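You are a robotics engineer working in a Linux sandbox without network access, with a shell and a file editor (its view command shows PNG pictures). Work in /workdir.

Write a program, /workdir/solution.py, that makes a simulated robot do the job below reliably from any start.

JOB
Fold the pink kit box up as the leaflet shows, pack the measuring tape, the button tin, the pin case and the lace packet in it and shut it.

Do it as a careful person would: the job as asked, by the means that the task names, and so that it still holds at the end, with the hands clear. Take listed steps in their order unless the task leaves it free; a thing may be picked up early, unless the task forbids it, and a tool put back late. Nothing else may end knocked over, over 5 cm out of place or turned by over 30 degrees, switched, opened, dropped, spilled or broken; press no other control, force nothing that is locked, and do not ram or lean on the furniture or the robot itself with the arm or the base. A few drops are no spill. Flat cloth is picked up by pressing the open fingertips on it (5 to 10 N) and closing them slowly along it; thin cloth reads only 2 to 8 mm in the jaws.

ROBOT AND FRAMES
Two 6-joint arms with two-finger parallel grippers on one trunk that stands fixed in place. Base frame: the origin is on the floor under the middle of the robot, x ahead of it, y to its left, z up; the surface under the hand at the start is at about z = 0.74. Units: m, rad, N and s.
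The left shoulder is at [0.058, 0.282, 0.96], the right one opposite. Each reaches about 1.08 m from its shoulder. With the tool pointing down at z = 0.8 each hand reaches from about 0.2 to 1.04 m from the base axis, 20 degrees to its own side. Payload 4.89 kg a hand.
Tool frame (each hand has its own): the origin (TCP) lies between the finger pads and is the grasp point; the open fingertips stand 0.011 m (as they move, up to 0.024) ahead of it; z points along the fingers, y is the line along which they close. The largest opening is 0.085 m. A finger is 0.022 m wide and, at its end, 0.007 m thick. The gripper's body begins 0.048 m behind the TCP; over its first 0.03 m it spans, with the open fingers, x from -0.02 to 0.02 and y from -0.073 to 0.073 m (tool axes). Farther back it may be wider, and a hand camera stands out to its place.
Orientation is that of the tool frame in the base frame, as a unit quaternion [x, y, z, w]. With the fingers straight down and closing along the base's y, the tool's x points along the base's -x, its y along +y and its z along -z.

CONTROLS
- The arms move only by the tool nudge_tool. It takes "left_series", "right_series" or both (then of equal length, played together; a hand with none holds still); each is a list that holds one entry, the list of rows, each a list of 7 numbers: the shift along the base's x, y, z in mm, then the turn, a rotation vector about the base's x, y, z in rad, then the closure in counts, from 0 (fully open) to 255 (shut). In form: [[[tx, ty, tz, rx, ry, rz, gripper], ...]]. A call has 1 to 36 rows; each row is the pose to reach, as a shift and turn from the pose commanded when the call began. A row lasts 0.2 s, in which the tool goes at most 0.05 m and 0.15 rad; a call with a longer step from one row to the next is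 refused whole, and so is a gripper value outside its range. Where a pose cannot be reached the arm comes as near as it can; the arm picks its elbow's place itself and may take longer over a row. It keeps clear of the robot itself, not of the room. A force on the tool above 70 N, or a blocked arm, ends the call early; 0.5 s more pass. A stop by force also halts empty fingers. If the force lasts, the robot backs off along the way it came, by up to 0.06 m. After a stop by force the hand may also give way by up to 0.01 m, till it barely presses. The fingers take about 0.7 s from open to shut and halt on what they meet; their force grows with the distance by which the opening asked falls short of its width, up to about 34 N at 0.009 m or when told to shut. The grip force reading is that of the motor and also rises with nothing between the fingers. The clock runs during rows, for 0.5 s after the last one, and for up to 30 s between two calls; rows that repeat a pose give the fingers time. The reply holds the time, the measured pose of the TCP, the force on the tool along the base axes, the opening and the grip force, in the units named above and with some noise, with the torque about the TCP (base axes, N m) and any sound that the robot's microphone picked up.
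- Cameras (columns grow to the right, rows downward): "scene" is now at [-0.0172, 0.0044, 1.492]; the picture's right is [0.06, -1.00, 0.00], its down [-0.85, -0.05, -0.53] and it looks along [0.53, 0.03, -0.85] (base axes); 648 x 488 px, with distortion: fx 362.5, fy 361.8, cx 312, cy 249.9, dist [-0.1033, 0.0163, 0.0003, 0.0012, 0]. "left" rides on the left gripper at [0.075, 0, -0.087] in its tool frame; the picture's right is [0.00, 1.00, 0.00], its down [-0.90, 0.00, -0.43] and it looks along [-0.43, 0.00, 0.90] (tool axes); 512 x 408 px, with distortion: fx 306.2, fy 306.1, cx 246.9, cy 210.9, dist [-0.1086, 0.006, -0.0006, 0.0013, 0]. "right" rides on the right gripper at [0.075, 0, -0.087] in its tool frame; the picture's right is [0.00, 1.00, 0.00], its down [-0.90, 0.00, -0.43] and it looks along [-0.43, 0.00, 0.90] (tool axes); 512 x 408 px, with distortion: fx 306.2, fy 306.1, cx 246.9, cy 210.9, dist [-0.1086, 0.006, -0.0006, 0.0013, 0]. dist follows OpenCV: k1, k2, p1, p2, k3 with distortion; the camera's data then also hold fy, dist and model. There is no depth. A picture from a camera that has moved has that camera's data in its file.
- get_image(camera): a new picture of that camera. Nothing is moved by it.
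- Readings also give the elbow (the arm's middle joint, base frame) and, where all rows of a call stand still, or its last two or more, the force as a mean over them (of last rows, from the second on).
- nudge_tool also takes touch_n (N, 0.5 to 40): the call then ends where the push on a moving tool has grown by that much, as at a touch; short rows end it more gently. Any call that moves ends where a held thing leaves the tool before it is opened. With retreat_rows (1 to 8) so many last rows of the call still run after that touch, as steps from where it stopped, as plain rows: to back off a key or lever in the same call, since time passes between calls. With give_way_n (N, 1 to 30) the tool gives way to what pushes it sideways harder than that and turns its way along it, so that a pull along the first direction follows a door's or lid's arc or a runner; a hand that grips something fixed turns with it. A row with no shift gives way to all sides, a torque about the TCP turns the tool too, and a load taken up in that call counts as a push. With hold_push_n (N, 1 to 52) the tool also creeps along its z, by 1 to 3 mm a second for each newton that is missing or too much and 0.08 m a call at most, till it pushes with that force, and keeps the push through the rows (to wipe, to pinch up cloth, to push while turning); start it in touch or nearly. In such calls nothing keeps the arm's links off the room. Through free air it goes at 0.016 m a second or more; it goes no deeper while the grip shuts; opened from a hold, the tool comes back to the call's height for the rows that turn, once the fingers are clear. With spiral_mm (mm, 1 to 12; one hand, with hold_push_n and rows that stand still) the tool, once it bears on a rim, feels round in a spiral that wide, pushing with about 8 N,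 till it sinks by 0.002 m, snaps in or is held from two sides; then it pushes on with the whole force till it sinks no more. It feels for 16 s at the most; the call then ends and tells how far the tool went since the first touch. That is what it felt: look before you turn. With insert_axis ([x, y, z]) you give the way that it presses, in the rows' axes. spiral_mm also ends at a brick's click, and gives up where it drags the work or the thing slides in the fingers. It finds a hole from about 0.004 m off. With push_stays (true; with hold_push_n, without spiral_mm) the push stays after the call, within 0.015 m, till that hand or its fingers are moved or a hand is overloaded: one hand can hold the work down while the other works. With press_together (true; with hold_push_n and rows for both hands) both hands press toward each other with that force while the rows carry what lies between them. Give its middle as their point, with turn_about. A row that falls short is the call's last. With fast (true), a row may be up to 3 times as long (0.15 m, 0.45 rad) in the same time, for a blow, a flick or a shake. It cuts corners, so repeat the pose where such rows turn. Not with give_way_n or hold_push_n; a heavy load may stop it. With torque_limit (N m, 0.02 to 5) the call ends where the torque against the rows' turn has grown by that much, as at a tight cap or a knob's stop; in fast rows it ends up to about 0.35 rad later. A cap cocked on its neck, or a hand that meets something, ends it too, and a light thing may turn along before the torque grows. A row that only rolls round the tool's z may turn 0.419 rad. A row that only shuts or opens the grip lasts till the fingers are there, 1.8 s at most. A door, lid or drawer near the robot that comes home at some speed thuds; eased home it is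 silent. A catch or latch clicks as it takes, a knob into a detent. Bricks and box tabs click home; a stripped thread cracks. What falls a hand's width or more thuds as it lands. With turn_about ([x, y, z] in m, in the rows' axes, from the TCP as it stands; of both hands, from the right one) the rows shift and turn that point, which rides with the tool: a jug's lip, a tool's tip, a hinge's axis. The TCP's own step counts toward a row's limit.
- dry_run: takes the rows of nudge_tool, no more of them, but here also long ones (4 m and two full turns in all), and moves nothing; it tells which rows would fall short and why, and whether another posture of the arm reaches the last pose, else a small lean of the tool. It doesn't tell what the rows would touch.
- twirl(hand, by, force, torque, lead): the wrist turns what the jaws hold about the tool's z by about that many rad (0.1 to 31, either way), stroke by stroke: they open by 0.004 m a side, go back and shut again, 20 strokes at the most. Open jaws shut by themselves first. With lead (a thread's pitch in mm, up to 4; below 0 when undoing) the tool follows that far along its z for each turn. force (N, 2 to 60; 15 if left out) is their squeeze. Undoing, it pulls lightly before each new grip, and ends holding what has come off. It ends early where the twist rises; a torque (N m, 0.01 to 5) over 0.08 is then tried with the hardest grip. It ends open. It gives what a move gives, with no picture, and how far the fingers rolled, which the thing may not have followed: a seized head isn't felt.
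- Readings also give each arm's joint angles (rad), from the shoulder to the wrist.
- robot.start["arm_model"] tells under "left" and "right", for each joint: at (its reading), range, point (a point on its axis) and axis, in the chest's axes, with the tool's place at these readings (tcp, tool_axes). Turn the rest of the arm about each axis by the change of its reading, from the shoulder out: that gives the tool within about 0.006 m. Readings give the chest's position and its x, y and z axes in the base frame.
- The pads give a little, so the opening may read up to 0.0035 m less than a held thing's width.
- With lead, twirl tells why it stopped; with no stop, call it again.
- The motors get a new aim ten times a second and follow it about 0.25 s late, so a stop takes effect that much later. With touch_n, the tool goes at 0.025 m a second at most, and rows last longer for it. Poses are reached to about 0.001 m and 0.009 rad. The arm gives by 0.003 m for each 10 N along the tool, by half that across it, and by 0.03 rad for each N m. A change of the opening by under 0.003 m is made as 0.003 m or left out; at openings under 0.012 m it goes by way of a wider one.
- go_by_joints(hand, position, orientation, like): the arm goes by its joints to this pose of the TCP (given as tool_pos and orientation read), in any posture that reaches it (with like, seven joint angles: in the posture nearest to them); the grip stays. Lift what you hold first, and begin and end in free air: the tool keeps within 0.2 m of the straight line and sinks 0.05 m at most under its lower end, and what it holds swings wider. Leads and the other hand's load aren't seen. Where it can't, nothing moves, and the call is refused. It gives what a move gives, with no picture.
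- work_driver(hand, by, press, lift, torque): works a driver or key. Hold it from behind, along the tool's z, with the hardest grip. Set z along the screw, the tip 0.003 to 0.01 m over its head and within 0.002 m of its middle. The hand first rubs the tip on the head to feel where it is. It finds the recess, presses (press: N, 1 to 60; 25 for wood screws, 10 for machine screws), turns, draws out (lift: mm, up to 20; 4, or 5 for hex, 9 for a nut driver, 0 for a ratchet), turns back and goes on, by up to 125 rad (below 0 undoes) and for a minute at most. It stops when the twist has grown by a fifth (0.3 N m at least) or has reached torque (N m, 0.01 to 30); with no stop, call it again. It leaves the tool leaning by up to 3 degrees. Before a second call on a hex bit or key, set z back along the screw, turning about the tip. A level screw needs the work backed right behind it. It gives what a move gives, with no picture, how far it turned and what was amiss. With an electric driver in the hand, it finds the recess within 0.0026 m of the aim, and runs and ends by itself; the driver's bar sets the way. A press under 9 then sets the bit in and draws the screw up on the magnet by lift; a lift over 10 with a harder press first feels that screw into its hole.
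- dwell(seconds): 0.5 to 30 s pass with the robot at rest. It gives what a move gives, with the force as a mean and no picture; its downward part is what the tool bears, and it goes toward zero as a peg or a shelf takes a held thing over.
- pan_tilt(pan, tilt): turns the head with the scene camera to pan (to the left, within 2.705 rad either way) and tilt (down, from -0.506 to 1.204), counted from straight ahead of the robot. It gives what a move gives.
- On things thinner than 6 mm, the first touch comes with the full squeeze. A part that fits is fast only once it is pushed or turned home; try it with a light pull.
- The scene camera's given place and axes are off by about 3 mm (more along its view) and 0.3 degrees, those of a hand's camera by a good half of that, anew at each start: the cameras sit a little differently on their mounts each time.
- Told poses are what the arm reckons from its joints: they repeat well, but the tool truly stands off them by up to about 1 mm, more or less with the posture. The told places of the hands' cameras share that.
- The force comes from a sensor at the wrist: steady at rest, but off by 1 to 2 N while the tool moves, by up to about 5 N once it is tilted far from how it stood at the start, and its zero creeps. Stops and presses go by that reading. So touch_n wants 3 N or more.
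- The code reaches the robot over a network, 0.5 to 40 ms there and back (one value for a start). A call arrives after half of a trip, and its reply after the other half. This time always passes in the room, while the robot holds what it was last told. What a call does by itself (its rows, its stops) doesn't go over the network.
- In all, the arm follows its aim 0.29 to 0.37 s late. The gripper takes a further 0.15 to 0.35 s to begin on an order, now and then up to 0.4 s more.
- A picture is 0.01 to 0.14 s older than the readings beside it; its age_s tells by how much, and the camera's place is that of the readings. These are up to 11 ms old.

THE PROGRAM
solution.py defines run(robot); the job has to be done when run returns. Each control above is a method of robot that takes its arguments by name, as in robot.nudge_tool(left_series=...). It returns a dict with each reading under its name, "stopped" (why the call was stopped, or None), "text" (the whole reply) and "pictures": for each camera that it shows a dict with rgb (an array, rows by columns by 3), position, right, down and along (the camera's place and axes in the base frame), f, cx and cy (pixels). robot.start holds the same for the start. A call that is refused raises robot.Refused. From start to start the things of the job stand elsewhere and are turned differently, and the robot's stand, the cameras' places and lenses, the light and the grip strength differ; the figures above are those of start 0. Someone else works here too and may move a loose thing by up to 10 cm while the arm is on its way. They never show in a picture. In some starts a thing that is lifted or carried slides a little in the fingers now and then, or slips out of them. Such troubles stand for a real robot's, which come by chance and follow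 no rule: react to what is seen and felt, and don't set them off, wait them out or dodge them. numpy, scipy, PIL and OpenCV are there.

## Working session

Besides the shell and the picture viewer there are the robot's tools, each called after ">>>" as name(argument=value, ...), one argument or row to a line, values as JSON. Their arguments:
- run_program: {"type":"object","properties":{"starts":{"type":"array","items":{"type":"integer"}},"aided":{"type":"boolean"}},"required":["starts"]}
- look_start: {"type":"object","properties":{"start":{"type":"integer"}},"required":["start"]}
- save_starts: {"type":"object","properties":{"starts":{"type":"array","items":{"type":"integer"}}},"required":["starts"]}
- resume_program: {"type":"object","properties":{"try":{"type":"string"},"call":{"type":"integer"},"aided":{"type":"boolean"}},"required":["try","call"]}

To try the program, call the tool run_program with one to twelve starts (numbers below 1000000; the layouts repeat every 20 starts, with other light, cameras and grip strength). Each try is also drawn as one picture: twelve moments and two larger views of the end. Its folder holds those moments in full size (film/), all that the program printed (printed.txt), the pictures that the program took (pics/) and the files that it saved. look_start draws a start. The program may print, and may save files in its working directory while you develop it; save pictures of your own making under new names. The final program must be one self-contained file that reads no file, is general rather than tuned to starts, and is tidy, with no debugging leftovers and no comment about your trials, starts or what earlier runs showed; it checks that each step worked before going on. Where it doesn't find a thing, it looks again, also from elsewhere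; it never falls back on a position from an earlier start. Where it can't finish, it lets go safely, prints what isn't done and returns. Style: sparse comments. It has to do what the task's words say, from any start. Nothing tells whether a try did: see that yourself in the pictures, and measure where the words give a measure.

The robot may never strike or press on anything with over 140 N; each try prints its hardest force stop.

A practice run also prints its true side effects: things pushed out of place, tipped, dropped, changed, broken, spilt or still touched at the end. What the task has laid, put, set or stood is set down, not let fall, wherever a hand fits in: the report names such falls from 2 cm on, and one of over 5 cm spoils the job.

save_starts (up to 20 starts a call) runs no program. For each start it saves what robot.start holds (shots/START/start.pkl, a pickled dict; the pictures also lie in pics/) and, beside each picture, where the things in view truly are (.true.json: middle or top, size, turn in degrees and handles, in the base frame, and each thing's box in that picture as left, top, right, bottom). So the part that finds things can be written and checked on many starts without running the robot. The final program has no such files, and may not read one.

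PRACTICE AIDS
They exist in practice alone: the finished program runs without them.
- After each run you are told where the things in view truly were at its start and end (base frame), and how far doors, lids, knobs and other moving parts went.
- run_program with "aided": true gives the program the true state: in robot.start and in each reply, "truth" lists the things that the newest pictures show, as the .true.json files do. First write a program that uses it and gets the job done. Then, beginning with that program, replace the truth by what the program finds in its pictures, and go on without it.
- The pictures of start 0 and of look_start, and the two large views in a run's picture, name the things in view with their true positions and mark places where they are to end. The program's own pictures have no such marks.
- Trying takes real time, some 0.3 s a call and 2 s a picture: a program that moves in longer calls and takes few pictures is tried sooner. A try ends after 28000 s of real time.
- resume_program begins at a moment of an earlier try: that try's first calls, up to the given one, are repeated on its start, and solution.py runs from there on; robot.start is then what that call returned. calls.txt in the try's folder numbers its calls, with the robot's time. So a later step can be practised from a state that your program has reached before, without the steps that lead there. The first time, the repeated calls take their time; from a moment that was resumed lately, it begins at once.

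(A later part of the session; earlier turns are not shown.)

```bash
cd /workdir; ls runs/002_start0 runs/002_start0/*/; head -c 1500 runs/002_start0/calls.txt; python3 -c "
import pickle,cv2,numpy as np
D='runs/002_start0/'
ims=[pickle.load(open(D+f'leaf{k}.pkl','rb'))['pictures']['left']['rgb'][::-1,::-1,::-1] for k in range(6)]
cv2.imwrite('pics/leaf.png',np.vstack([np.hstack(ims[:3]),np.hstack(ims[3:])]))
ims=[pickle.load(open(D+f'box{k}.pkl','rb'))['pictures']['left']['rgb'][::-1,::-1,::-1] for k in range(7)]
ims+=[ims[0]*0]*2
cv2.imwrite('pics/box.png',np.vstack([np.hstack(ims[:3]),np.hstack(ims[3:6]),np.hstack(ims[6:])]))
T={}
for k in range(7):
    r=pickle.load(open(D+f'box{k}.pkl','rb'))
    for t in r['truth']: T[t['name']]=t
print(r.keys())
for t in T.values():
    t.pop('box',None);print(t)
"
```

```text
runs/002_start0:
box0.pkl
box1.pkl
box2.pkl
box3.pkl
box4.pkl
box5.pkl
box6.pkl
calls.txt
film
film.png
leaf0.pkl
leaf1.pkl
leaf2.pkl
leaf3.pkl
leaf4.pkl
leaf5.pkl
pics
printed.txt
solution.py

runs/002_start0/film/:
00_0s.png
01_0s.png
02_5s.png
03_5s.png
04_10s.png
05_10s.png
06_17s.png
07_17s.png
08_22s.png
09_22s.png
10_24s.png
11_24s.png

runs/002_start0/pics/:
000_left.json
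000_left.png
000_right.json
000_right.png
000_scene.json
000_scene.png
002_left.json
002_left.png
004_left.json
004_left.png
007_left.json
007_left.png
009_left.json
009_left.png
011_left.json
011_left.png
014_left.json
014_left.png
016_left.json
016_left.png
018_left.json
018_left.png
021_left.json
021_left.png
023_left.json
023_left.png
025_left.json
025_left.png
028_left.json
028_left.png
030_left.json
030_left.png
1 2.1 s nudge_tool
2 2.1 s get_image
3 3.8 s nudge_tool
4 3.8 s get_image
5 5.4 s nudge_tool
6 5.5 s get_image
7 7.1 s nudge_tool
8 7.1 s get_image
9 8.8 s nudge_tool
10 8.8 s get_image
11 10.5 s nudge_tool
12 10.5 s get_image
13 13.2 s nudge_tool
14 13.2 s get_image
15 15.4 s nudge_tool
16 15.4 s get_image
17 17.1 s nudge_tool
18 17.1 s get_image
19 18.8 s nudge_tool
20 18.8 s get_image
21 20.7 s nudge_tool
22 20.7 s get_image
23 22.3 s nudge_tool
24 22.3 s get_image
25 23.8 s nudge_tool
26 23.8 s get_image
dict_keys(['stopped', 'text', 'taken', 'truth', 'pictures'])
{'name': 'pink kit box', 'centre': [0.457, 0.212, 0.741], 'size': [0.183, 0.163, 0.003], 'yaw': 5.0, 'tilt': 0, 'foot_top_z': [0.74, 0.743]}
{'name': 'measuring tape', 'centre': [0.346, -0.138, 0.752], 'size': [0.05, 0.05, 0.017], 'yaw': -74.0, 'tilt': 0, 'foot_top_z': [0.744, 0.761]}
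{'name': 'pink kit box inside', 'top': [0.456, 0.214, 0.743], 'size': [0.156, 0.126], 'yaw': 5.0}
{'name': 'button tin', 'centre': [0.424, -0.147, 0.754], 'size': [0.048, 0.048, 0.02], 'yaw': -102.0, 'tilt': 0, 'foot_top_z': [0.744, 0.764]}
{'name': 'pin case', 'centre': [0.498, -0.147, 0.753], 'size': [0.062, 0.04, 0.018], 'yaw': -90.0, 'tilt': 0, 'foot_top_z': [0.744, 0.762]}
{'name': 'lace packet', 'centre': [0.572, -0.154, 0.752], 'size': [0.072, 0.042, 0.017], 'yaw': -97.0, 'tilt': 0, 'foot_top_z': [0.744, 0.761]}
{'name': 'pink kit box back wall', 'centre': [0.447, 0.317, 0.741], 'moves': 'turns', 'axis': [1.0, 0.09, 0.0], 'pivot': [0.449, 0.293, 0.741], 'now': -0.0, 'shut_open': [90.0, 0.0]}
{'name': 'pink kit box right side', 'centre': [0.572, 0.222, 0.741], 'moves': 'turns', 'axis': [0.09, -1.0, 0.0], 'pivot': [0.548, 0.22, 0.741], 'now': 0.0, 'shut_open': [90.0, 0.0]}
{'name': 'pink kit box front wall', 'centre': [0.466, 0.107, 0.741], 'moves': 'turns', 'axis': [-1.0, -0.09, 0.0], 'pivot': [0.464, 0.131, 0.741], 'now': -0.0, 'shut_open': [90.0, 0.0]}
{'name': 'pink kit box left side', 'centre': [0.341, 0.202, 0.741], 'moves': 'turns', 'axis': [-0.09, 1.0, 0.0], 'pivot': [0.365, 0.204, 0.741], 'now': 0.0, 'shut_open': [90.0, 0.0]}
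{'name': 'pink kit box wall top', 'centre': [0.468, 0.079, 0.741], 'moves': 'turns', 'axis': [-1.0, -0.09, 0.0], 'pivot': [0.468, 0.083, 0.741], 'now': -0.0, 'shut_open': [90.0, 0.0]}
{'name': 'pink kit box right back ear', 'centre': [0.562, 0.327, 0.741], 'handles': [[0.556, 0.347, 0.741]], 'moves': 'turns', 'axis': [1.0, 0.09, 0.0], 'pivot': [0.565, 0.3, 0.741], 'now': 0.0, 'shut_open': [90.0, 0.0]}
{'name': 'pink kit box left back ear', 'centre': [0.332, 0.307, 0.741], 'handles': [[0.34, 0.328, 0.741]], 'moves': 'turns', 'axis': [1.0, 0.09, 0.0], 'pivot': [0.334, 0.28, 0.741], 'now': 0.0, 'shut_open': [90.0, 0.0]}
{'name': 'pink kit box right front ear', 'centre': [0.581, 0.115, 0.741], 'handles': [[0.579, 0.092, 0.741]], 'moves': 'turns', 'axis': [-1.0, -0.09, 0.0], 'pivot': [0.579, 0.145, 0.741], 'now': -0.0, 'shut_open': [90.0, 0.0]}
{'name': 'pink kit box left front ear', 'centre': [0.351, 0.095, 0.741], 'handles': [[0.363, 0.073, 0.741]], 'moves': 'turns', 'axis': [-1.0, -0.09, 0.0], 'pivot': [0.348, 0.124, 0.741], 'now': -0.0, 'shut_open': [90.0, 0.0]}
{'name': 'pink kit box inner wall', 'centre': [0.471, 0.053, 0.741], 'handles': [[0.472, 0.037, 0.741]], 'moves': 'turns', 'axis': [-1.0, -0.09, 0.0], 'pivot': [0.469, 0.076, 0.741], 'now': -0.0, 'shut_open': [90.0, 0.0]}
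{'name': 'pink kit box lid', 'centre': [0.438, 0.418, 0.741], 'moves': 'turns', 'axis': [1.0, 0.09, 0.0], 'pivot': [0.445, 0.341, 0.741], 'now': 0.0, 'shut_open': [90.0, 0.0]}
{'name': 'pink kit box right lid wing', 'centre': [0.543, 0.43, 0.741], 'handles': [[0.555, 0.442, 0.741]], 'moves': 'turns', 'axis': [0.09, -1.0, 0.0], 'pivot': [0.525, 0.425, 0.741], 'now': 0.0, 'shut_open': [90.0, 0.0]}
{'name': 'pink kit box lid flap', 'centre': [0.429, 0.513, 0.741], 'handles': [[0.428, 0.525, 0.741]], 'moves': 'turns', 'axis': [1.0, 0.09, 0.0], 'pivot': [0.431, 0.494, 0.741], 'now': 0.0, 'shut_open': [90.0, 0.0]}
{'name': 'pink kit box left lid wing', 'centre': [0.333, 0.411, 0.741], 'handles': [[0.318, 0.421, 0.741]], 'moves': 'turns', 'axis': [-0.09, 1.0, 0.0], 'pivot': [0.351, 0.41, 0.741], 'now': 0.0, 'shut_open': [90.0, 0.0]}
{'name': 'folded yellow t-shirt', 'centre': [0.612, -0.445, 0.771], 'size': [0.189, 0.229, 0.021], 'yaw': -89.0, 'tilt': 0, 'foot_top_z': [0.761, 0.782]}
{'name': 'notions tray', 'centre': [0.46, -0.146, 0.745], 'size': [0.13, 0.32, 0.011], 'yaw': -94.0, 'tilt': 0, 'foot_top_z': [0.74, 0.751]}
{'name': 'thumb nut', 'centre': [0.59, 0.667, 0.75], 'size': [0.025, 0.024, 0.012], 'yaw': -90.0, 'tilt': 0, 'foot_top_z': [0.744, 0.756]}
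```

View /workdir/pics/leaf.png

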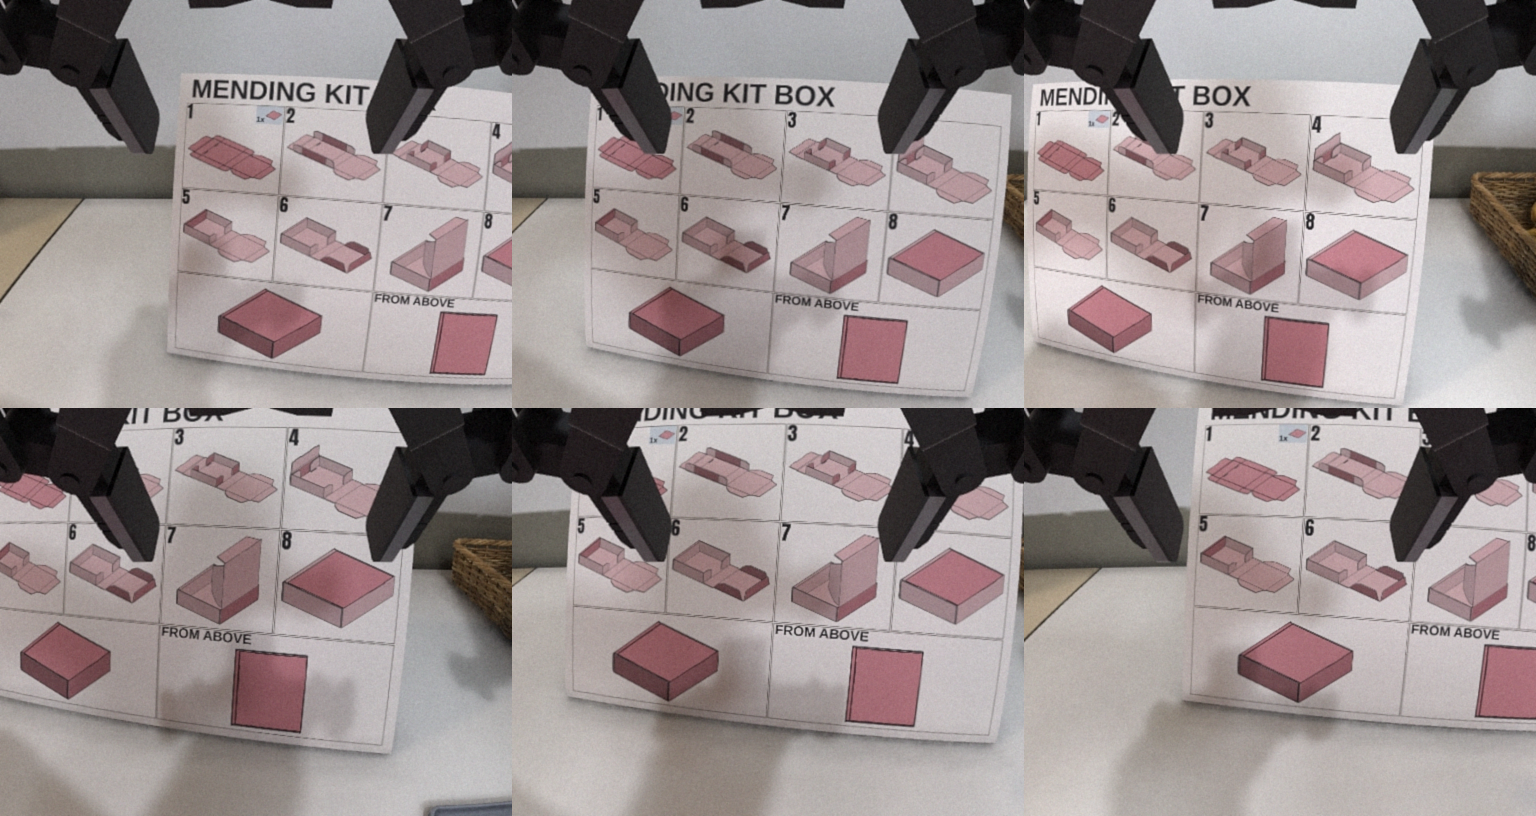

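View /workdir/pics/box.png

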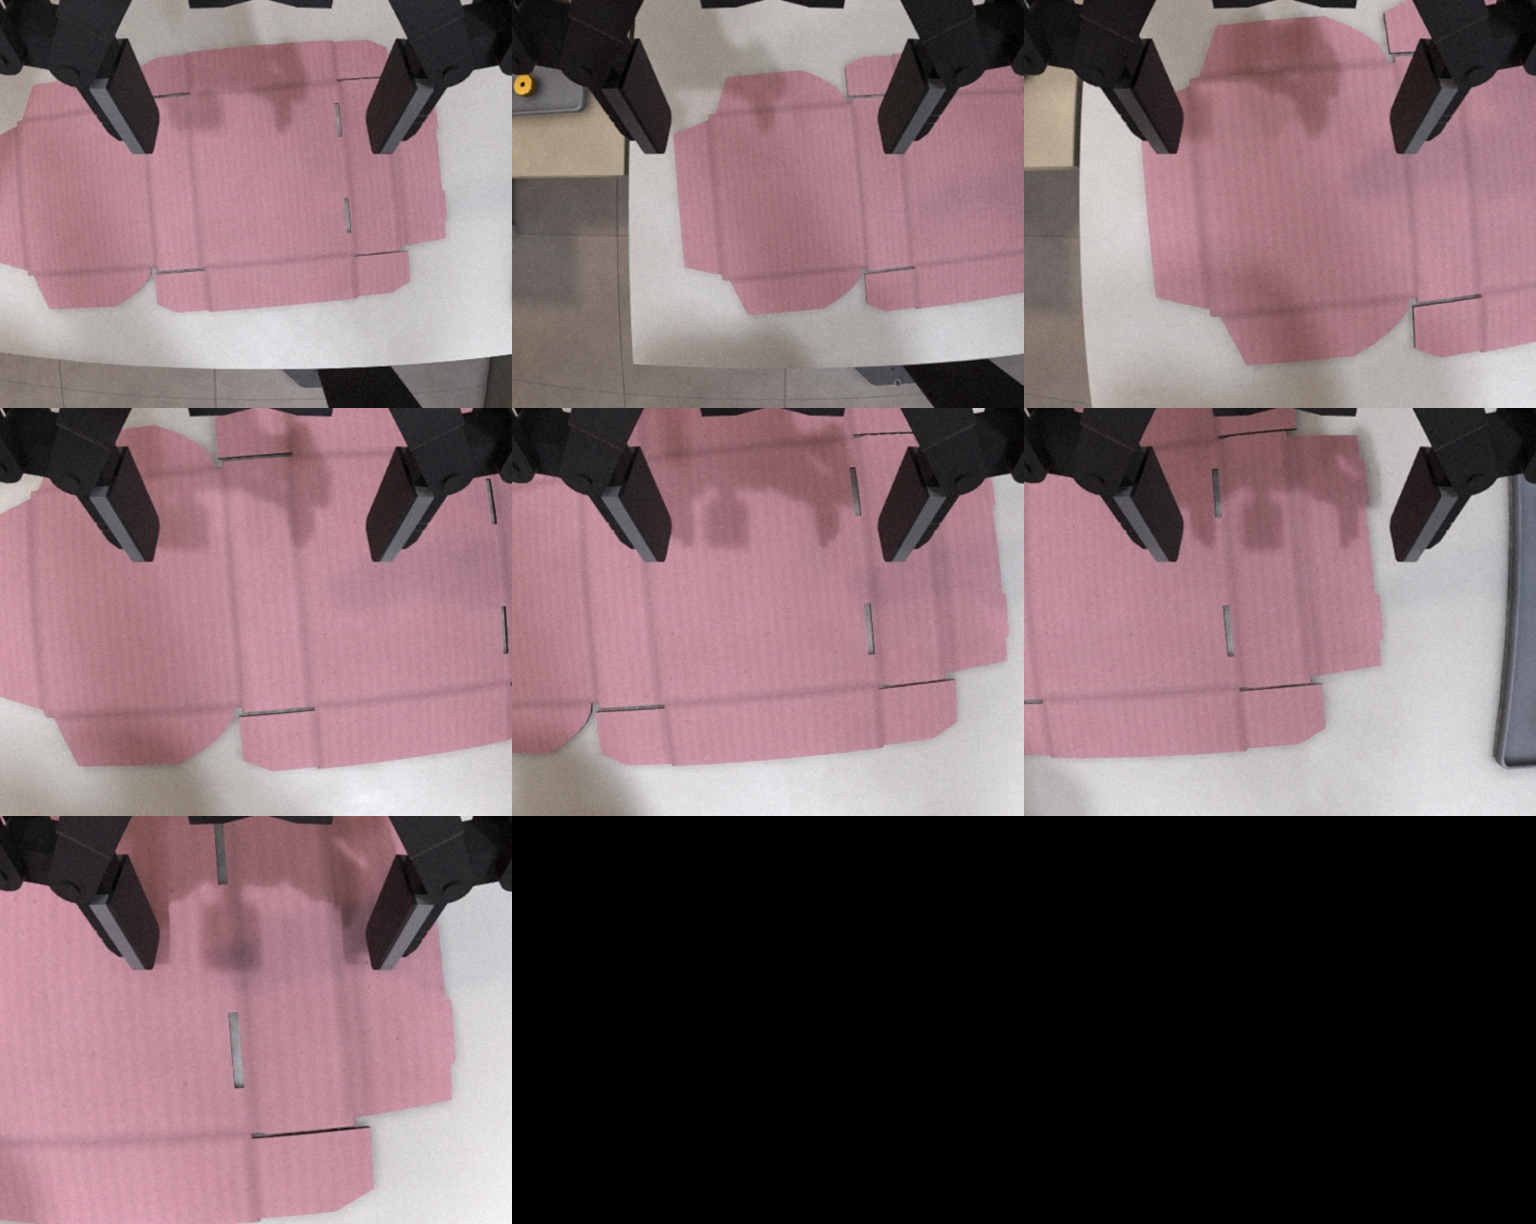

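```bash
cd /workdir; cat > tools.py <<'EOF'
import pickle,cv2,numpy as np,json
def project(pic,P):
    P=np.asarray(P,float); d=P-np.asarray(pic['position'])
    z=d@np.asarray(pic['along']); x=d@np.asarray(pic['right'])/z; y=d@np.asarray(pic['down'])/z
    k1,k2,p1,p2,k3=pic['dist']; r2=x*x+y*y; r2c=np.minimum(r2,2.0); g=1+k1*r2c+k2*r2c**2
    xd=x*g+2*p1*x*y+p2*(r2+2*x*x); yd=y*g+p1*(r2+2*y*y)+2*p2*x*y
    return np.stack([pic['f']*xd+pic['cx'],pic['fy']*yd+pic['cy']],-1)
def rectify(pic,c,yaw,xr,yr,res,z):
    xs=np.arange(xr[1],xr[0],-res); ys=np.arange(yr[1],yr[0],-res)
    X,Y=np.meshgrid(xs,ys,indexing='ij'); ca,sa=np.cos(yaw),np.sin(yaw)
    P=np.stack([c[0]+ca*X-sa*Y,c[1]+sa*X+ca*Y,X*0+z],-1)
    uv=project(pic,P).astype(np.float32)
    return cv2.remap(pic['rgb'],uv[...,0],uv[...,1],cv2.INTER_CUBIC)
EOF
python3 -c "
from tools import *
D='runs/002_start0/'
a=pickle.load(open(D+'leaf4.pkl','rb'))['pictures']['left']['rgb'][::-1,::-1,::-1]
b=pickle.load(open(D+'leaf1.pkl','rb'))['pictures']['left']['rgb'][::-1,::-1,::-1]
cv2.imwrite('pics/leaf.png',cv2.resize(b[100:310,80:500],None,fx=3.6,fy=3.6,interpolation=cv2.INTER_CUBIC))
out=[]
for k in [2,4,5]:
    p=pickle.load(open(D+f'box{k}.pkl','rb'))['pictures']['left']
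    im=rectify(p,[0.4565,0.212],np.radians(5.0),(-0.15,0.15),(-0.2,0.34),0.0003333,0.743)
    out.append(im)
im=out[1].copy(); im[:,:680]=out[0][:,:680]; im[:,1330:]=out[2][:,1330:]
im=np.ascontiguousarray(im[...,::-1])
for y in range(-200,341,20):
    u=int(round((340-y)*3)); cv2.line(im,(u,0),(u,12),(0,0,255)); cv2.putText(im,str(y),(u-12,24),0,0.4,(0,0,255)); cv2.line(im,(u,888),(u,900),(0,0,255))
for x in range(-140,141,20):
    v=int(round((150-x)*3)); cv2.line(im,(0,v),(12,v),(0,0,255)); cv2.putText(im,str(x),(14,v+4),0,0.4,(0,0,255))
cv2.imwrite('pics/box.png',im)
"
```

```text
(no output)
```

View /workdir/pics/leaf.png

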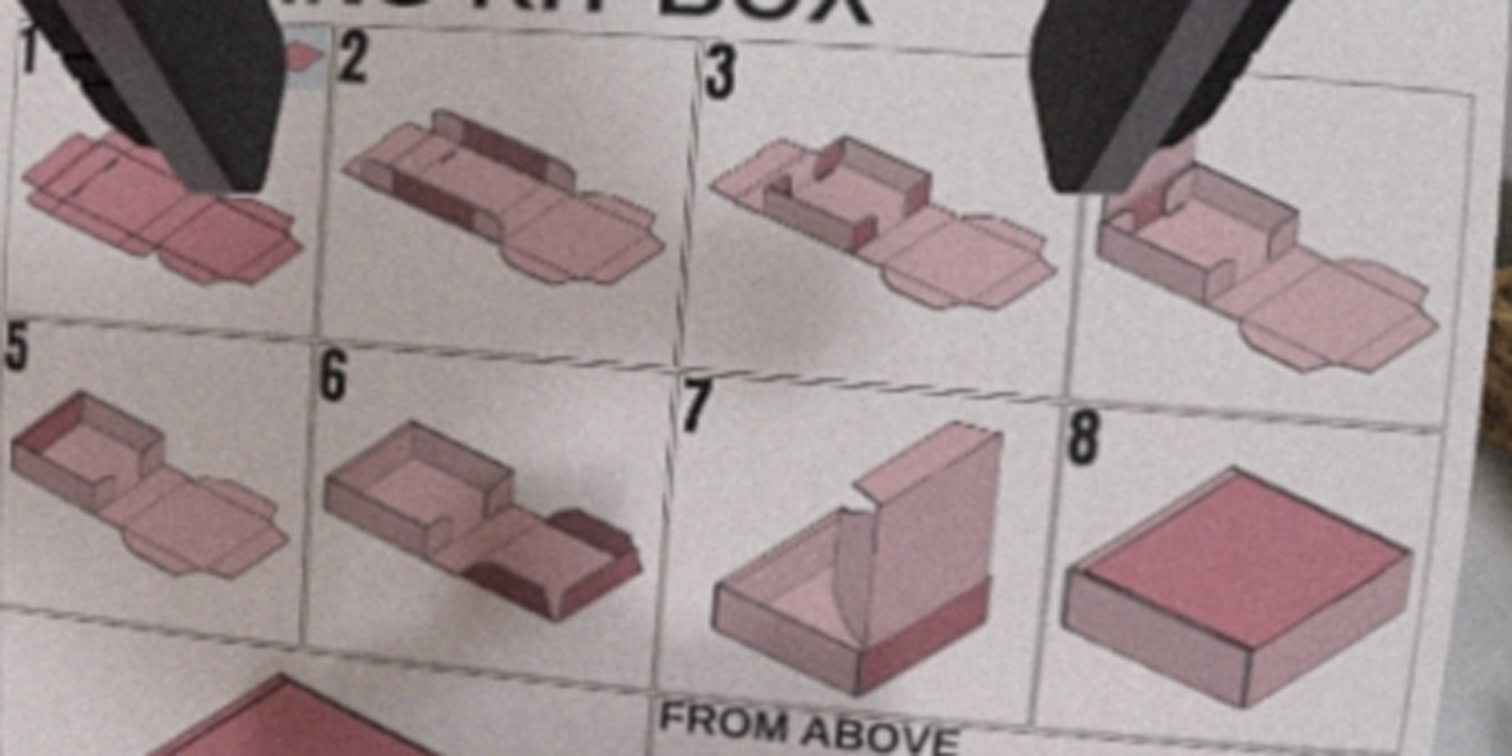

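View /workdir/pics/box.png

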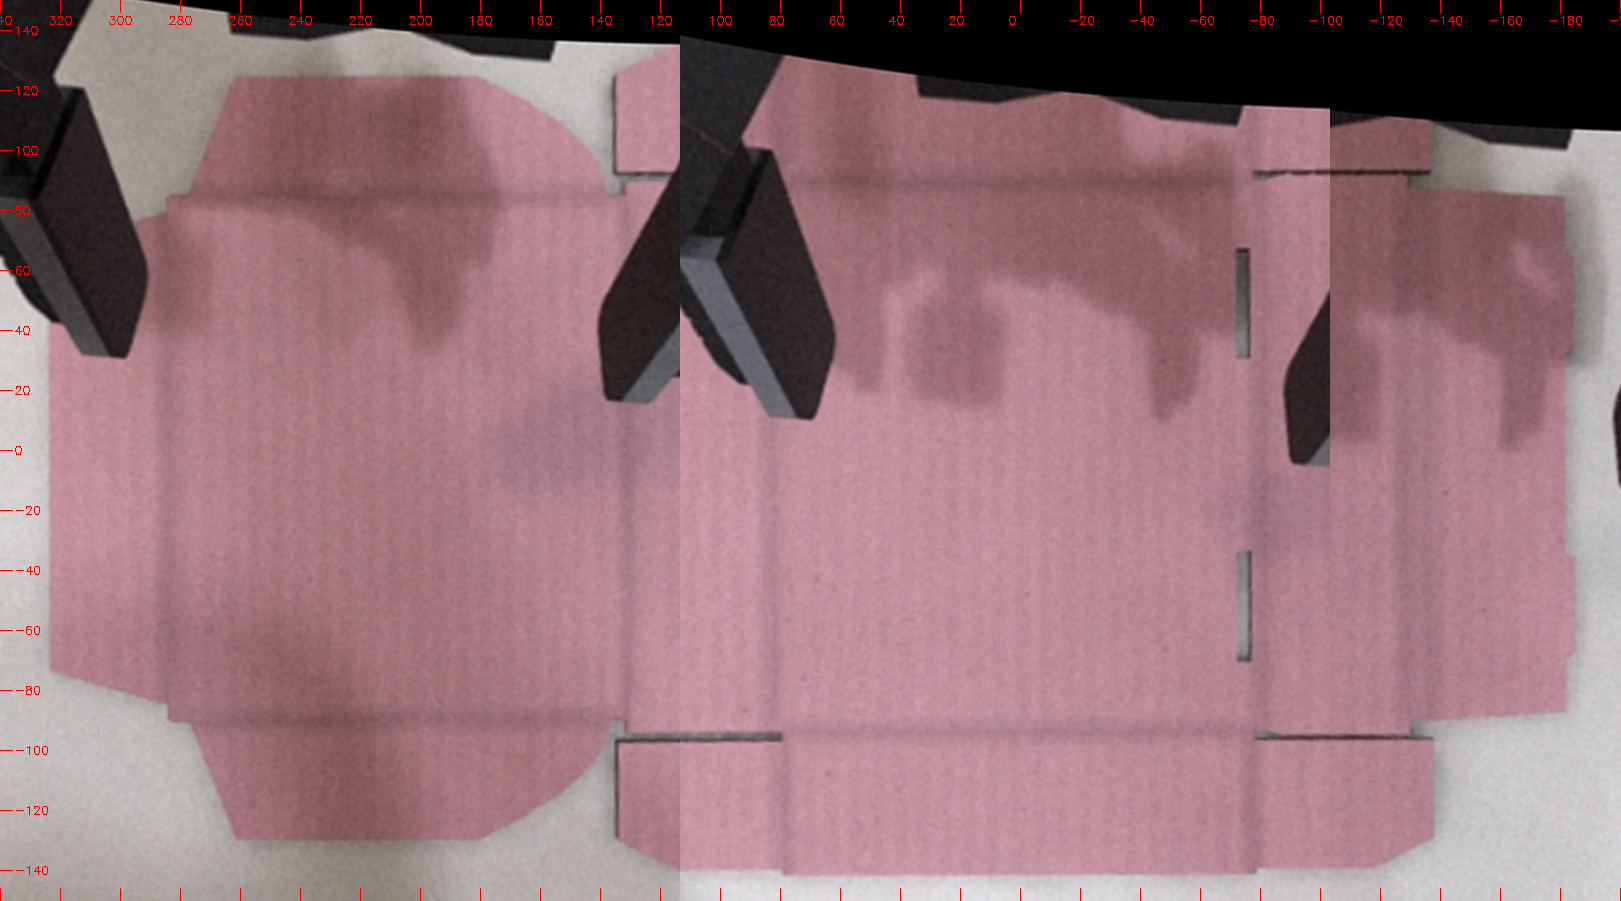

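```bash
cd /workdir; cat > lib0.py <<'EOF'
import numpy as np, cv2, pickle
from scipy.spatial.transform import Rotation as Rot, Slerp
np.set_printoptions(precision=1, suppress=True, linewidth=200)
HANDS=('left','right')
def unit(v):
    v=np.asarray(v,float); return v/np.linalg.norm(v)
def frame(z,x):
    z=unit(z); x=np.asarray(x,float); x=unit(x-z*(x@z)); return Rot.from_matrix(np.stack([x,np.cross(z,x),z],1))
def Rx(a): return Rot.from_rotvec([np.radians(a),0,0])
def Ry(a): return Rot.from_rotvec([0,np.radians(a),0])
def Rz(a): return Rot.from_rotvec([0,0,np.radians(a)])
DOWN=Rot.from_quat([0,1,0,0])
class Rig:
    def __init__(s,robot):
        s.robot=robot; s.st=dict(robot.start); s.cmd={}; s.grip={h:0 for h in HANDS}; s.T={}; s.n=0
        for h in HANDS: s.sync(h)
        s.O=np.zeros(3); s.B=Rot.identity()
        s.note(robot.start)
    def note(s,r):
        s.st.update(r)
        for t in r.get('truth',[]) or []: s.T[t['name'].replace('pink kit box','').strip() or 'box']=t
    def meas(s,h): return np.array(s.st[h+'_tool_pos'])*1000, Rot.from_quat(s.st[h+'_orientation'])
    def sync(s,h): s.cmd[h]=s.meas(h)
    def setbox(s,c,yaw): s.O=np.array([c[0],c[1],740.0]); s.B=Rz(yaw)
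    def W(s,p,R): return s.O+s.B.apply(p), s.B*R
    def local(s,h,cmd=False):
        p,R=s.cmd[h] if cmd else s.meas(h); return s.B.inv().apply(p-s.O), s.B.inv()*R
    def force(s,h): return s.B.inv().apply(s.st.get(h+'_mean force') if s.hasmean.get(h) else s.st[h+'_contact_force'])
    def rows(s,h,wps,v,w):
        p0,R0=s.cmd[h]; g0=s.grip[h]; out=[]
        for wp in wps:
            p,R=s.W(wp[0],wp[1]); g=wp[2] if len(wp)>2 and wp[2] is not None else g0
            rv=(R*R0.inv()).as_rotvec()
            n=max(1,int(np.ceil(max(np.linalg.norm(p-p0)/v,np.linalg.norm(rv)/w))))
            for k in range(1,n+1): out.append((p0+(p-p0)*k/n,Rot.from_rotvec(rv*k/n)*R0,g))
            p0,R0,g0=p,R,g
        return out
    def go(s,left=None,right=None,v=45,w=0.14,hold=0,tag=None,**kw):
        plan={h:s.rows(h,x,v,w) for h,x in (('left',left),('right',right)) if x}
        n=max(map(len,plan.values()))+hold
        for h in plan: plan[h]+= [plan[h][-1]]*(n-len(plan[h]))
        for i in range(0,n,36):
            a={}
            for h in plan:
                p0,R0=s.cmd[h]
                a[h+'_series']=[[[*map(float,p-p0),*map(float,(R*R0.inv()).as_rotvec()),int(g)] for p,R,g in plan[h][i:i+36]]]
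            r=s.robot.nudge_tool(**a,**kw); s.n+=1
            s.hasmean={h:(h+'_mean force') in r for h in HANDS}
            s.note(r)
            for h in plan:
                p,R,g=plan[h][i:i+36][-1]; s.cmd[h]=(p,R); s.grip[h]=g
                if r['stopped'] or 'hold_push_n' in kw or 'give_way_n' in kw: s.sync(h)
            extra=[l for l in r['text'].split('\n') if not l.startswith(('t:','left_','right_','chest','head')) and 'joints allow' not in l]
            if r['stopped'] or extra: print('  !',s.n,r['stopped'],[e[:200] for e in extra])
            if r['stopped']: break
        for h in plan:
            err=np.linalg.norm(s.cmd[h][0]-s.meas(h)[0]); ea=(s.cmd[h][1]*s.meas(h)[1].inv()).magnitude()
            if err>4 or ea>0.04: print('  OFF',s.n,h,round(err,1),round(ea,3))
        if tag: print(s.n,tag,*[f"{h[0]} p{s.local(h)[0]} F{s.force(h)} o{s.st[h+'_opening']*1000:.1f}" for h in plan])
        return r
    def snap(s,c,name=None):
        r=s.robot.get_image(camera=c); s.n+=1; s.note(r)
        if name: pickle.dump(r,open(name+'.pkl','wb'))
        return r
    def angles(s,r=None):
        T=(r or s.st)['truth']
        short=lambda n:''.join(w[0] for w in n.replace('pink kit box ','').split())
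        b=[t for t in T if t['name']=='pink kit box']
        return ' '.join(f"{short(t['name'])}={t['now']:.0f}" for t in T if 'now' in t and 'pink' in t['name'])+(f" box{s.B.inv().apply(np.array(b[0]['centre'])*1000-s.O)} y{b[0]['yaw']} t{b[0]['tilt']}" if b else '')
EOF
cat > e.py <<'EOF'
def run(robot):
    g=Rig(robot); g.setbox([456.5,212],5.0)
    g.go(right=[([0,-250,200],DOWN),([0,-250,45],DOWN)],tag='above')
    print(g.angles())
    for c in [0,40,80,120,160,200,230,255]:
        g.go(right=[([0,-250,32],DOWN,c)],hold=5)
        z0=g.local('right')[0]
        g.snap('right','fing%d'%c)
        r=g.go(right=[([0,-250,5],DOWN,c)],v=2,touch_n=4,tag='touch %d'%c)
        r=g.go(right=[(g.local('right',1)[0],DOWN,c)],hold=2,tag='  hold')
        g.go(right=[([0,-250,32],DOWN,c)],hold=2,tag='  up')
    print(r['text'])
    g.go(right=[([0,-250,150],DOWN,255),([0,-200,150],Rz(90)*DOWN,255)],left=[([0,100,250],DOWN),([0,0,150],Rx(-60)*Rz(90)*DOWN)],tag='look')
    g.snap('left','a0');g.snap('scene','a1')
    g.go(right=[([0,-200,150],DOWN,255)]); g.snap('left','a2')
    g.go(right=[([0,-200,150],DOWN,0)]); g.snap('left','a3')
EOF
cat lib0.py e.py > solution.py
```

```text
(no output)
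```

>>> run_program(
  starts=[0],
  aided=true,
)

```text
start 0: the program ran to its end; ended at 66 s after 48 calls; force stops 0; side effects: none; picture: runs/003_start0/film.png
truly, at the start (base frame, m): pink kit box middle [0.457, 0.212, 0.741], turned 5.0 degrees; measuring tape middle [0.346, -0.138, 0.752], turned -74.0 degrees; pink kit box inside top [0.456, 0.214, 0.743], turned 5.0 degrees; button tin middle [0.424, -0.147, 0.754], turned -102.0 degrees; pin case middle [0.498, -0.147, 0.753], turned -90.0 degrees; lace packet middle [0.572, -0.154, 0.752], turned -97.0 degrees; pink kit box right side middle [0.572, 0.222, 0.741], turned to 0.0 degrees (shut 90.0, open 0.0); pink kit box right back ear middle [0.562, 0.327, 0.741], turned to 0.0 degrees (shut 90.0, open 0.0); box leaflet middle [0.796, 0.115, 0.873], turned -98.0 degrees; pink kit box right front ear middle [0.581, 0.115, 0.741], turned to -0.0 degrees (shut 90.0, open 0.0); pink kit box right lid wing middle [0.543, 0.43, 0.741], turned to 0.0 degrees (shut 90.0, open 0.0); folded yellow t-shirt middle [0.612, -0.445, 0.771], turned -89.0 degrees; pink kit box back wall middle [0.447, 0.317, 0.741], turned to -0.0 degrees (shut 90.0, open 0.0); notions tray middle [0.46, -0.146, 0.745], turned -94.0 degrees; folded yellow t-shirt middle [0.622, -0.441, 0.75], turned -91.0 degrees; pink kit box front wall middle [0.466, 0.107, 0.741], turned to -0.0 degrees (shut 90.0, open 0.0)
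truly, at the end (base frame, m): pink kit box middle [0.457, 0.212, 0.741], turned 5.0 degrees; measuring tape middle [0.346, -0.138, 0.752], turned -74.0 degrees; pink kit box inside top [0.456, 0.214, 0.743], turned 5.0 degrees; button tin middle [0.424, -0.147, 0.754], turned -102.0 degrees; pin case middle [0.498, -0.147, 0.753], turned -90.0 degrees; lace packet middle [0.572, -0.154, 0.752], turned -97.0 degrees; pink kit box inner wall middle [0.471, 0.053, 0.741], turned to -0.0 degrees (shut 90.0, open 0.0); pink kit box wall top middle [0.468, 0.079, 0.741], turned to -0.0 degrees (shut 90.0, open 0.0); pink kit box front wall middle [0.466, 0.107, 0.741], turned to -0.0 degrees (shut 90.0, open 0.0); pink kit box back wall middle [0.447, 0.317, 0.741], turned to -0.0 degrees (shut 90.0, open 0.0); pink kit box left side middle [0.341, 0.202, 0.741], turned to 0.0 degrees (shut 90.0, open 0.0); pink kit box right side middle [0.572, 0.222, 0.741], turned to 0.0 degrees (shut 90.0, open 0.0); pink kit box left front ear middle [0.351, 0.095, 0.741], turned to -0.0 degrees (shut 90.0, open 0.0); pink kit box right front ear middle [0.581, 0.115, 0.741], turned to -0.0 degrees (shut 90.0, open 0.0); pink kit box left back ear middle [0.332, 0.307, 0.741], turned to 0.0 degrees (shut 90.0, open 0.0); pink kit box right back ear middle [0.562, 0.327, 0.741], turned to 0.0 degrees (shut 90.0, open 0.0)
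truly, parts that move: pink kit box right side turns from 90 (shut) to 0 (open) degrees: 0 at the start, 0 to 0 on the way, 0 at the end; pink kit box right back ear turns from 90 (shut) to 0 (open) degrees: 0 at the start, 0 to 0 on the way, 0 at the end; pink kit box right front ear turns from 90 (shut) to 0 (open) degrees: -0 at the start, -0 to -0 on the way, -0 at the end; pink kit box right lid wing turns from 90 (shut) to 0 (open) degrees: 0 at the start, 0 to 0 on the way, 0 at the end; pink kit box back wall turns from 90 (shut) to 0 (open) degrees: -0 at the start, -0 to -0 on the way, -0 at the end; pink kit box front wall turns from 90 (shut) to 0 (open) degrees: -0 at the start, -0 to -0 on the way, -0 at the end; pink kit box inner wall turns from 90 (shut) to 0 (open) degrees: -0 at the start, -0 to -0 on the way, -0 at the end; pink kit box wall top turns from 90 (shut) to 0 (open) degrees: -0 at the start, -0 to -0 on the way, -0 at the end
hand): the force on the tool changed by as much as was asked; the commanded pose now lies on the row's line, as far along as the tool got ["stopped in row 6 (right hand): the force on the tool changed by as much as was asked; the commanded pose now lies on the row's line, as far along as the tool got"]
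29 touch 200 r p[  -0.1 -249.8   24.6] F[0.  0.2 0.5] o18.3
30   hold r p[  -0.2 -249.7   24.6] F[0.3 0.4 0.1] o18.3
31   up r p[  -0.2 -249.8   31.5] F[-0.1  0.3 -0. ] o18.3
  ! 34 stopped in row 6 (right hand): the force on the tool changed by as much as was asked; the commanded pose now lies on the row's line, as far along as the tool got ["stopped in row 6 (right hand): the force on the tool changed by as much as was asked; the commanded pose now lies on the row's line, as far along as the tool got"]
34 touch 230 r p[   0.5 -249.9   24.5] F[ 0.4 -0.1  0.9] o8.7
35   hold r p[   0.5 -249.9   24.5] F[0.2 0.1 0.4] o8.7
36   up r p[   0.3 -249.9   31.9] F[-0.2 -0.2 -0. ] o8.7
  ! 39 stopped in row 6 (right hand): the force on the tool changed by as much as was asked; the commanded pose now lies on the row's line, as far along as the tool got ["stopped in row 6 (right hand): the force on the tool changed by as much as was asked; the commanded pose now lies on the row's line, as far along as the tool got"]
39 touch 255 r p[  -0.2 -250.1   24.4] F[0.3 0.5 0.6] o0.0
40   hold r p[   0.  -250.9   24.3] F[0.3 0.1 0.6] o0.0
41   up r p[  -0.  -250.2   31.7] F[-0.1  0.2 -0.3] o0.0
t: 55.3
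left_tool_pos: [0.6355, 0.2778, 1.0058]
left_orientation: [0.0, 1.0, 0.0, 0.0]
left_contact_force: [0.1, -0.3, -0.2]
left_mean force: [-0.02, -0.26, -0.05]
left_wrist_torque: [0.04, 0.02, 0.01]
left_opening: 0.0853
left_grasp_force: 0.1
left_joint angles: [0.014, 0.251, 0.0, 1.641, 1.892, 1.571, 0.014]
left_elbow: [0.166, 0.4121, 1.3721]
right_tool_pos: [0.4784, -0.0379, 0.7643]
right_orientation: [-0.043, 0.999, -0.002, 0.001]
right_contact_force: [0.2, 0.2, 0.8]
right_mean force: [0.27, 0.15, 0.62]
right_wrist_torque: [-0.01, 0.03, 0.01]
right_opening: 0.0
right_grasp_force: 28.2
right_joint angles: [0.503, 0.545, 0.0, 1.969, 2.513, 1.574, 0.417]
right_elbow: [0.25, -0.3081, 1.3231]
right joints allow a turn about the tool's z of: [2.618, -3.491]
chest position: [0.0001, 0.0, 0.9601]
chest axes: [[1.0, 0.0, 0.0], [0.0, 1.0, 0.0], [0.0, 0.0, 1.0]]
head pan, tilt: [0.063, 1.012]
42 look l p[ -0.1  -0.2 150.1] F[ 0.7 -1.   2.8] o85.3 r p[   0.7 -200.2  149.4] F[ 0.1 -0.1 -0.1] o0.0
```

```bash
cd /workdir; grep -v '^  !' runs/003_start0/printed.txt | head -27; python3 -c "
from tools import *
D='runs/003_start0/'
L=lambda n,c:pickle.load(open(D+n+'.pkl','rb'))['pictures'][c]['rgb'][...,::-1]
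ims=[L('a0','left'),L('a2','left'),L('a3','left')]
ims=[np.rot90(i,-1) for i in ims]
s=L('a1','scene'); s=cv2.resize(s[50:306,170:374],None,fx=2,fy=2)
cv2.imwrite('pics/a.png',np.hstack(ims+[s]))
"
```

```text
1 above r p[   0.  -249.9   45.3] F[-0.6  0.4 -0.5] o85.3
iw=-0 wt=-0 fw=-0 lfe=-0 rfe=-0 rs=0 ls=0 rbe=0 box[ 0.5 -0.   1. ] y5.0 t0
4 touch 0 r p[  -0.2 -249.7   21.8] F[0.2 0.8 1.2] o85.3
5   hold r p[  -0.3 -249.8   22.2] F[-0.6  0.4  0.8] o85.3
6   up r p[  -0.6 -249.9   31.3] F[-0.1 -0.1  0.3] o85.3
9 touch 40 r p[   0.4 -249.8   21.1] F[0.2 0.3 0.6] o72.5
10   hold r p[   0.4 -250.5   21.3] F[-0.1  0.3  0.3] o72.5
11   up r p[  -0.4 -250.4   32.4] F[-0.   0.2 -0.3] o72.5
14 touch 80 r p[  -0.2 -250.3   19.7] F[0.1 0.1 0.7] o58.3
15   hold r p[  -0.3 -250.2   19.8] F[0.1 0.1 0.4] o58.3
16   up r p[  -0.2 -250.3   32.2] F[-0.2  0.2 -0.2] o58.3
19 touch 120 r p[  -0.4 -250.2   22.2] F[0.2 0.1 0.2] o45.2
20   hold r p[  -0.5 -250.2   22.2] F[0.4 0.  0.4] o45.2
21   up r p[   0.1 -250.5   31.7] F[0.1 0.  0.3] o45.2
24 touch 160 r p[   0.1 -249.6   23.5] F[-0.2  0.   0.8] o32.5
25   hold r p[   0.1 -249.6   23.7] F[-0.2  0.3  0.4] o32.5
26   up r p[  -0.1 -249.6   31.9] F[ 0.  -0.   0.2] o32.5
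29 touch 200 r p[  -0.1 -249.8   24.6] F[0.  0.2 0.5] o18.3
30   hold r p[  -0.2 -249.7   24.6] F[0.3 0.4 0.1] o18.3
31   up r p[  -0.2 -249.8   31.5] F[-0.1  0.3 -0. ] o18.3
34 touch 230 r p[   0.5 -249.9   24.5] F[ 0.4 -0.1  0.9] o8.7
35   hold r p[   0.5 -249.9   24.5] F[0.2 0.1 0.4] o8.7
36   up r p[   0.3 -249.9   31.9] F[-0.2 -0.2 -0. ] o8.7
39 touch 255 r p[  -0.2 -250.1   24.4] F[0.3 0.5 0.6] o0.0
40   hold r p[   0.  -250.9   24.3] F[0.3 0.1 0.6] o0.0
41   up r p[  -0.  -250.2   31.7] F[-0.1  0.2 -0.3] o0.0
t: 55.3
```

View /workdir/pics/a.png

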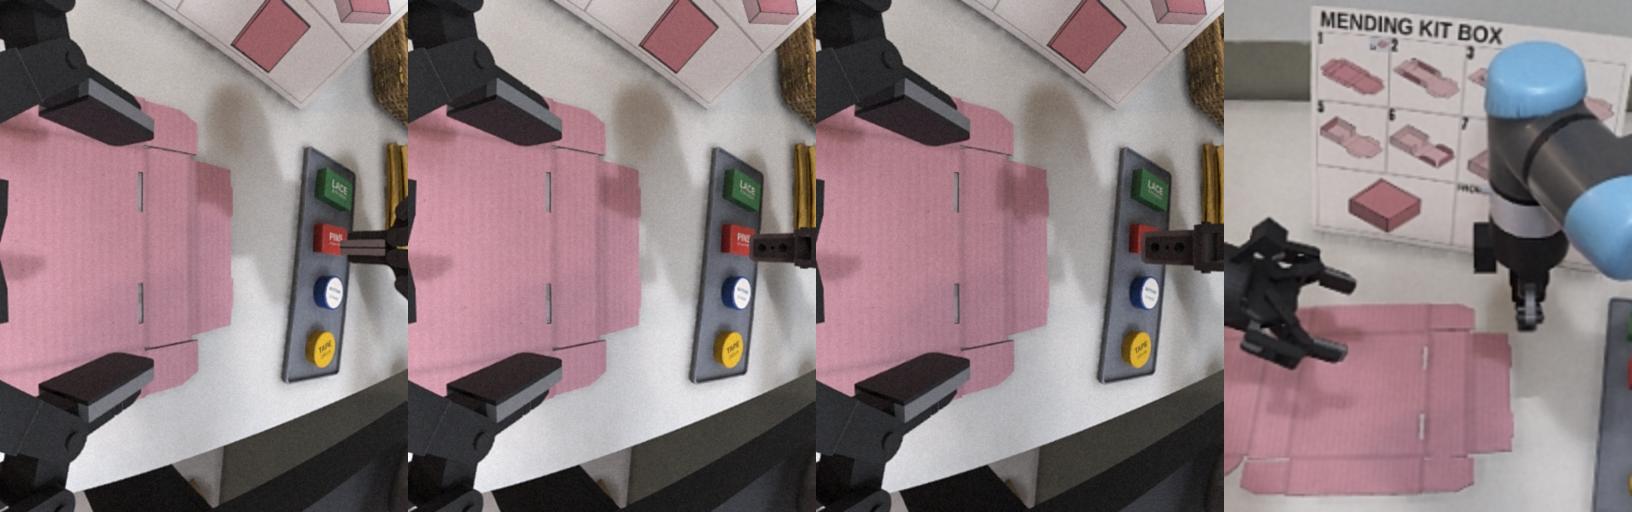

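```bash
cd /workdir; python3 - <<'EOF'
s=open('lib0.py').read()
s=s.replace("""if r['stopped'] or extra: print('  !',s.n,r['stopped'],[e[:200] for e in extra])""","""extra=[e[:160] for e in extra if 'as much as was asked' not in e]
            if extra: print('  !',s.n,extra)""")
s+='''
def tipoff(o): return 24.6-57+np.sqrt(57**2-(o/2-5.5)**2)
def cnt(o): return int(round(255*(1-o/85.3)))
def T(p,R,o=0,off=(0,0,0)):
    """waypoint with the point `off` (tool axes, from the middle of the fingertips' end) at p"""
    return (np.asarray(p,float)-R.apply(np.array([0,0,tipoff(o)])+off),R,cnt(o))
def tip(g,h,off=(0,0,0),cmd=False):
    p,R=g.local(h,cmd); return p+R.apply(np.array([0,0,tipoff(85.3*(1-g.grip[h]/255))])+off)
'''
open('lib0.py','w').write(s)
EOF
cat > e.py <<'EOF'
def run(robot):
    g=Rig(robot); g.setbox([456.5,212],5.0)
    RL=Rx(-35)*Rz(-90)*DOWN
    RR=Rz(90)*DOWN
    g.go(left=[T([0,55,150],RL),T([0,55,15],RL)],right=[T([-157,-30,150],RR),T([-157,-30,8],RR)],tag='above')
    g.go(left=[T([0,55,-5],RL)],v=3,touch_n=4,tag='hold'); print(tip(g,'left'))
    p=tip(g,'left',cmd=True)
    g.go(left=[T(p-[0,0,3],RL)],hold=2,tag='press')
    g.go(right=[T([-157,-30,-5],RR)],v=3,touch_n=4,tag='table'); z=tip(g,'right')[2]; print(tip(g,'right'))
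    g.go(right=[T([-157,-30,z+0.6],RR)],hold=1)
    g.go(right=[T([-140,-30,z+0.6],RR)],v=2,touch_n=3,tag='edge'); e=tip(g,'right'); print(e)
    x0=e[0]+48
    for a in [0,5,10,20,30,45]:
        c,s=np.cos(np.radians(a)),np.sin(np.radians(a))
        g.go(right=[T([x0-47.2*c,-30,z+0.6+47*s],RR)],v=3,hold=2,tag='arc %d'%a); print('     ',g.angles())
    g.snap('scene','s0')
    g.go(right=[T([x0-55,-30,z+34],RR)],v=10,hold=3,tag='rel'); print('     ',g.angles())
    g.go(right=[T([x0-55,-30,z+5],RR)],v=10)
    g.go(right=[T([x0-30,-30,z+10],RR),T([x0-15,-30,z+30],RR),T([x0,-30,z+35],RR)],v=5,hold=3,tag='90'); print('     ',g.angles())
    g.go(right=[T([x0-40,-30,z+35],RR)],v=10,hold=3,tag='rel'); print('     ',g.angles())
    for x in [10,20,30,40]:
        g.go(right=[T([x0+x,-30,z+35-x*0.3],RR)],v=7,hold=3,tag='over%d'%x); print('     ',g.angles())
        g.go(right=[T([x0-40,-30,z+35],RR)],v=10,hold=3); print('     ',g.angles())
    robot.dwell(seconds=20)
    g.snap('scene','s1');print('     ',g.angles())
EOF
cat lib0.py e.py > solution.py
```

```text
(no output)
```

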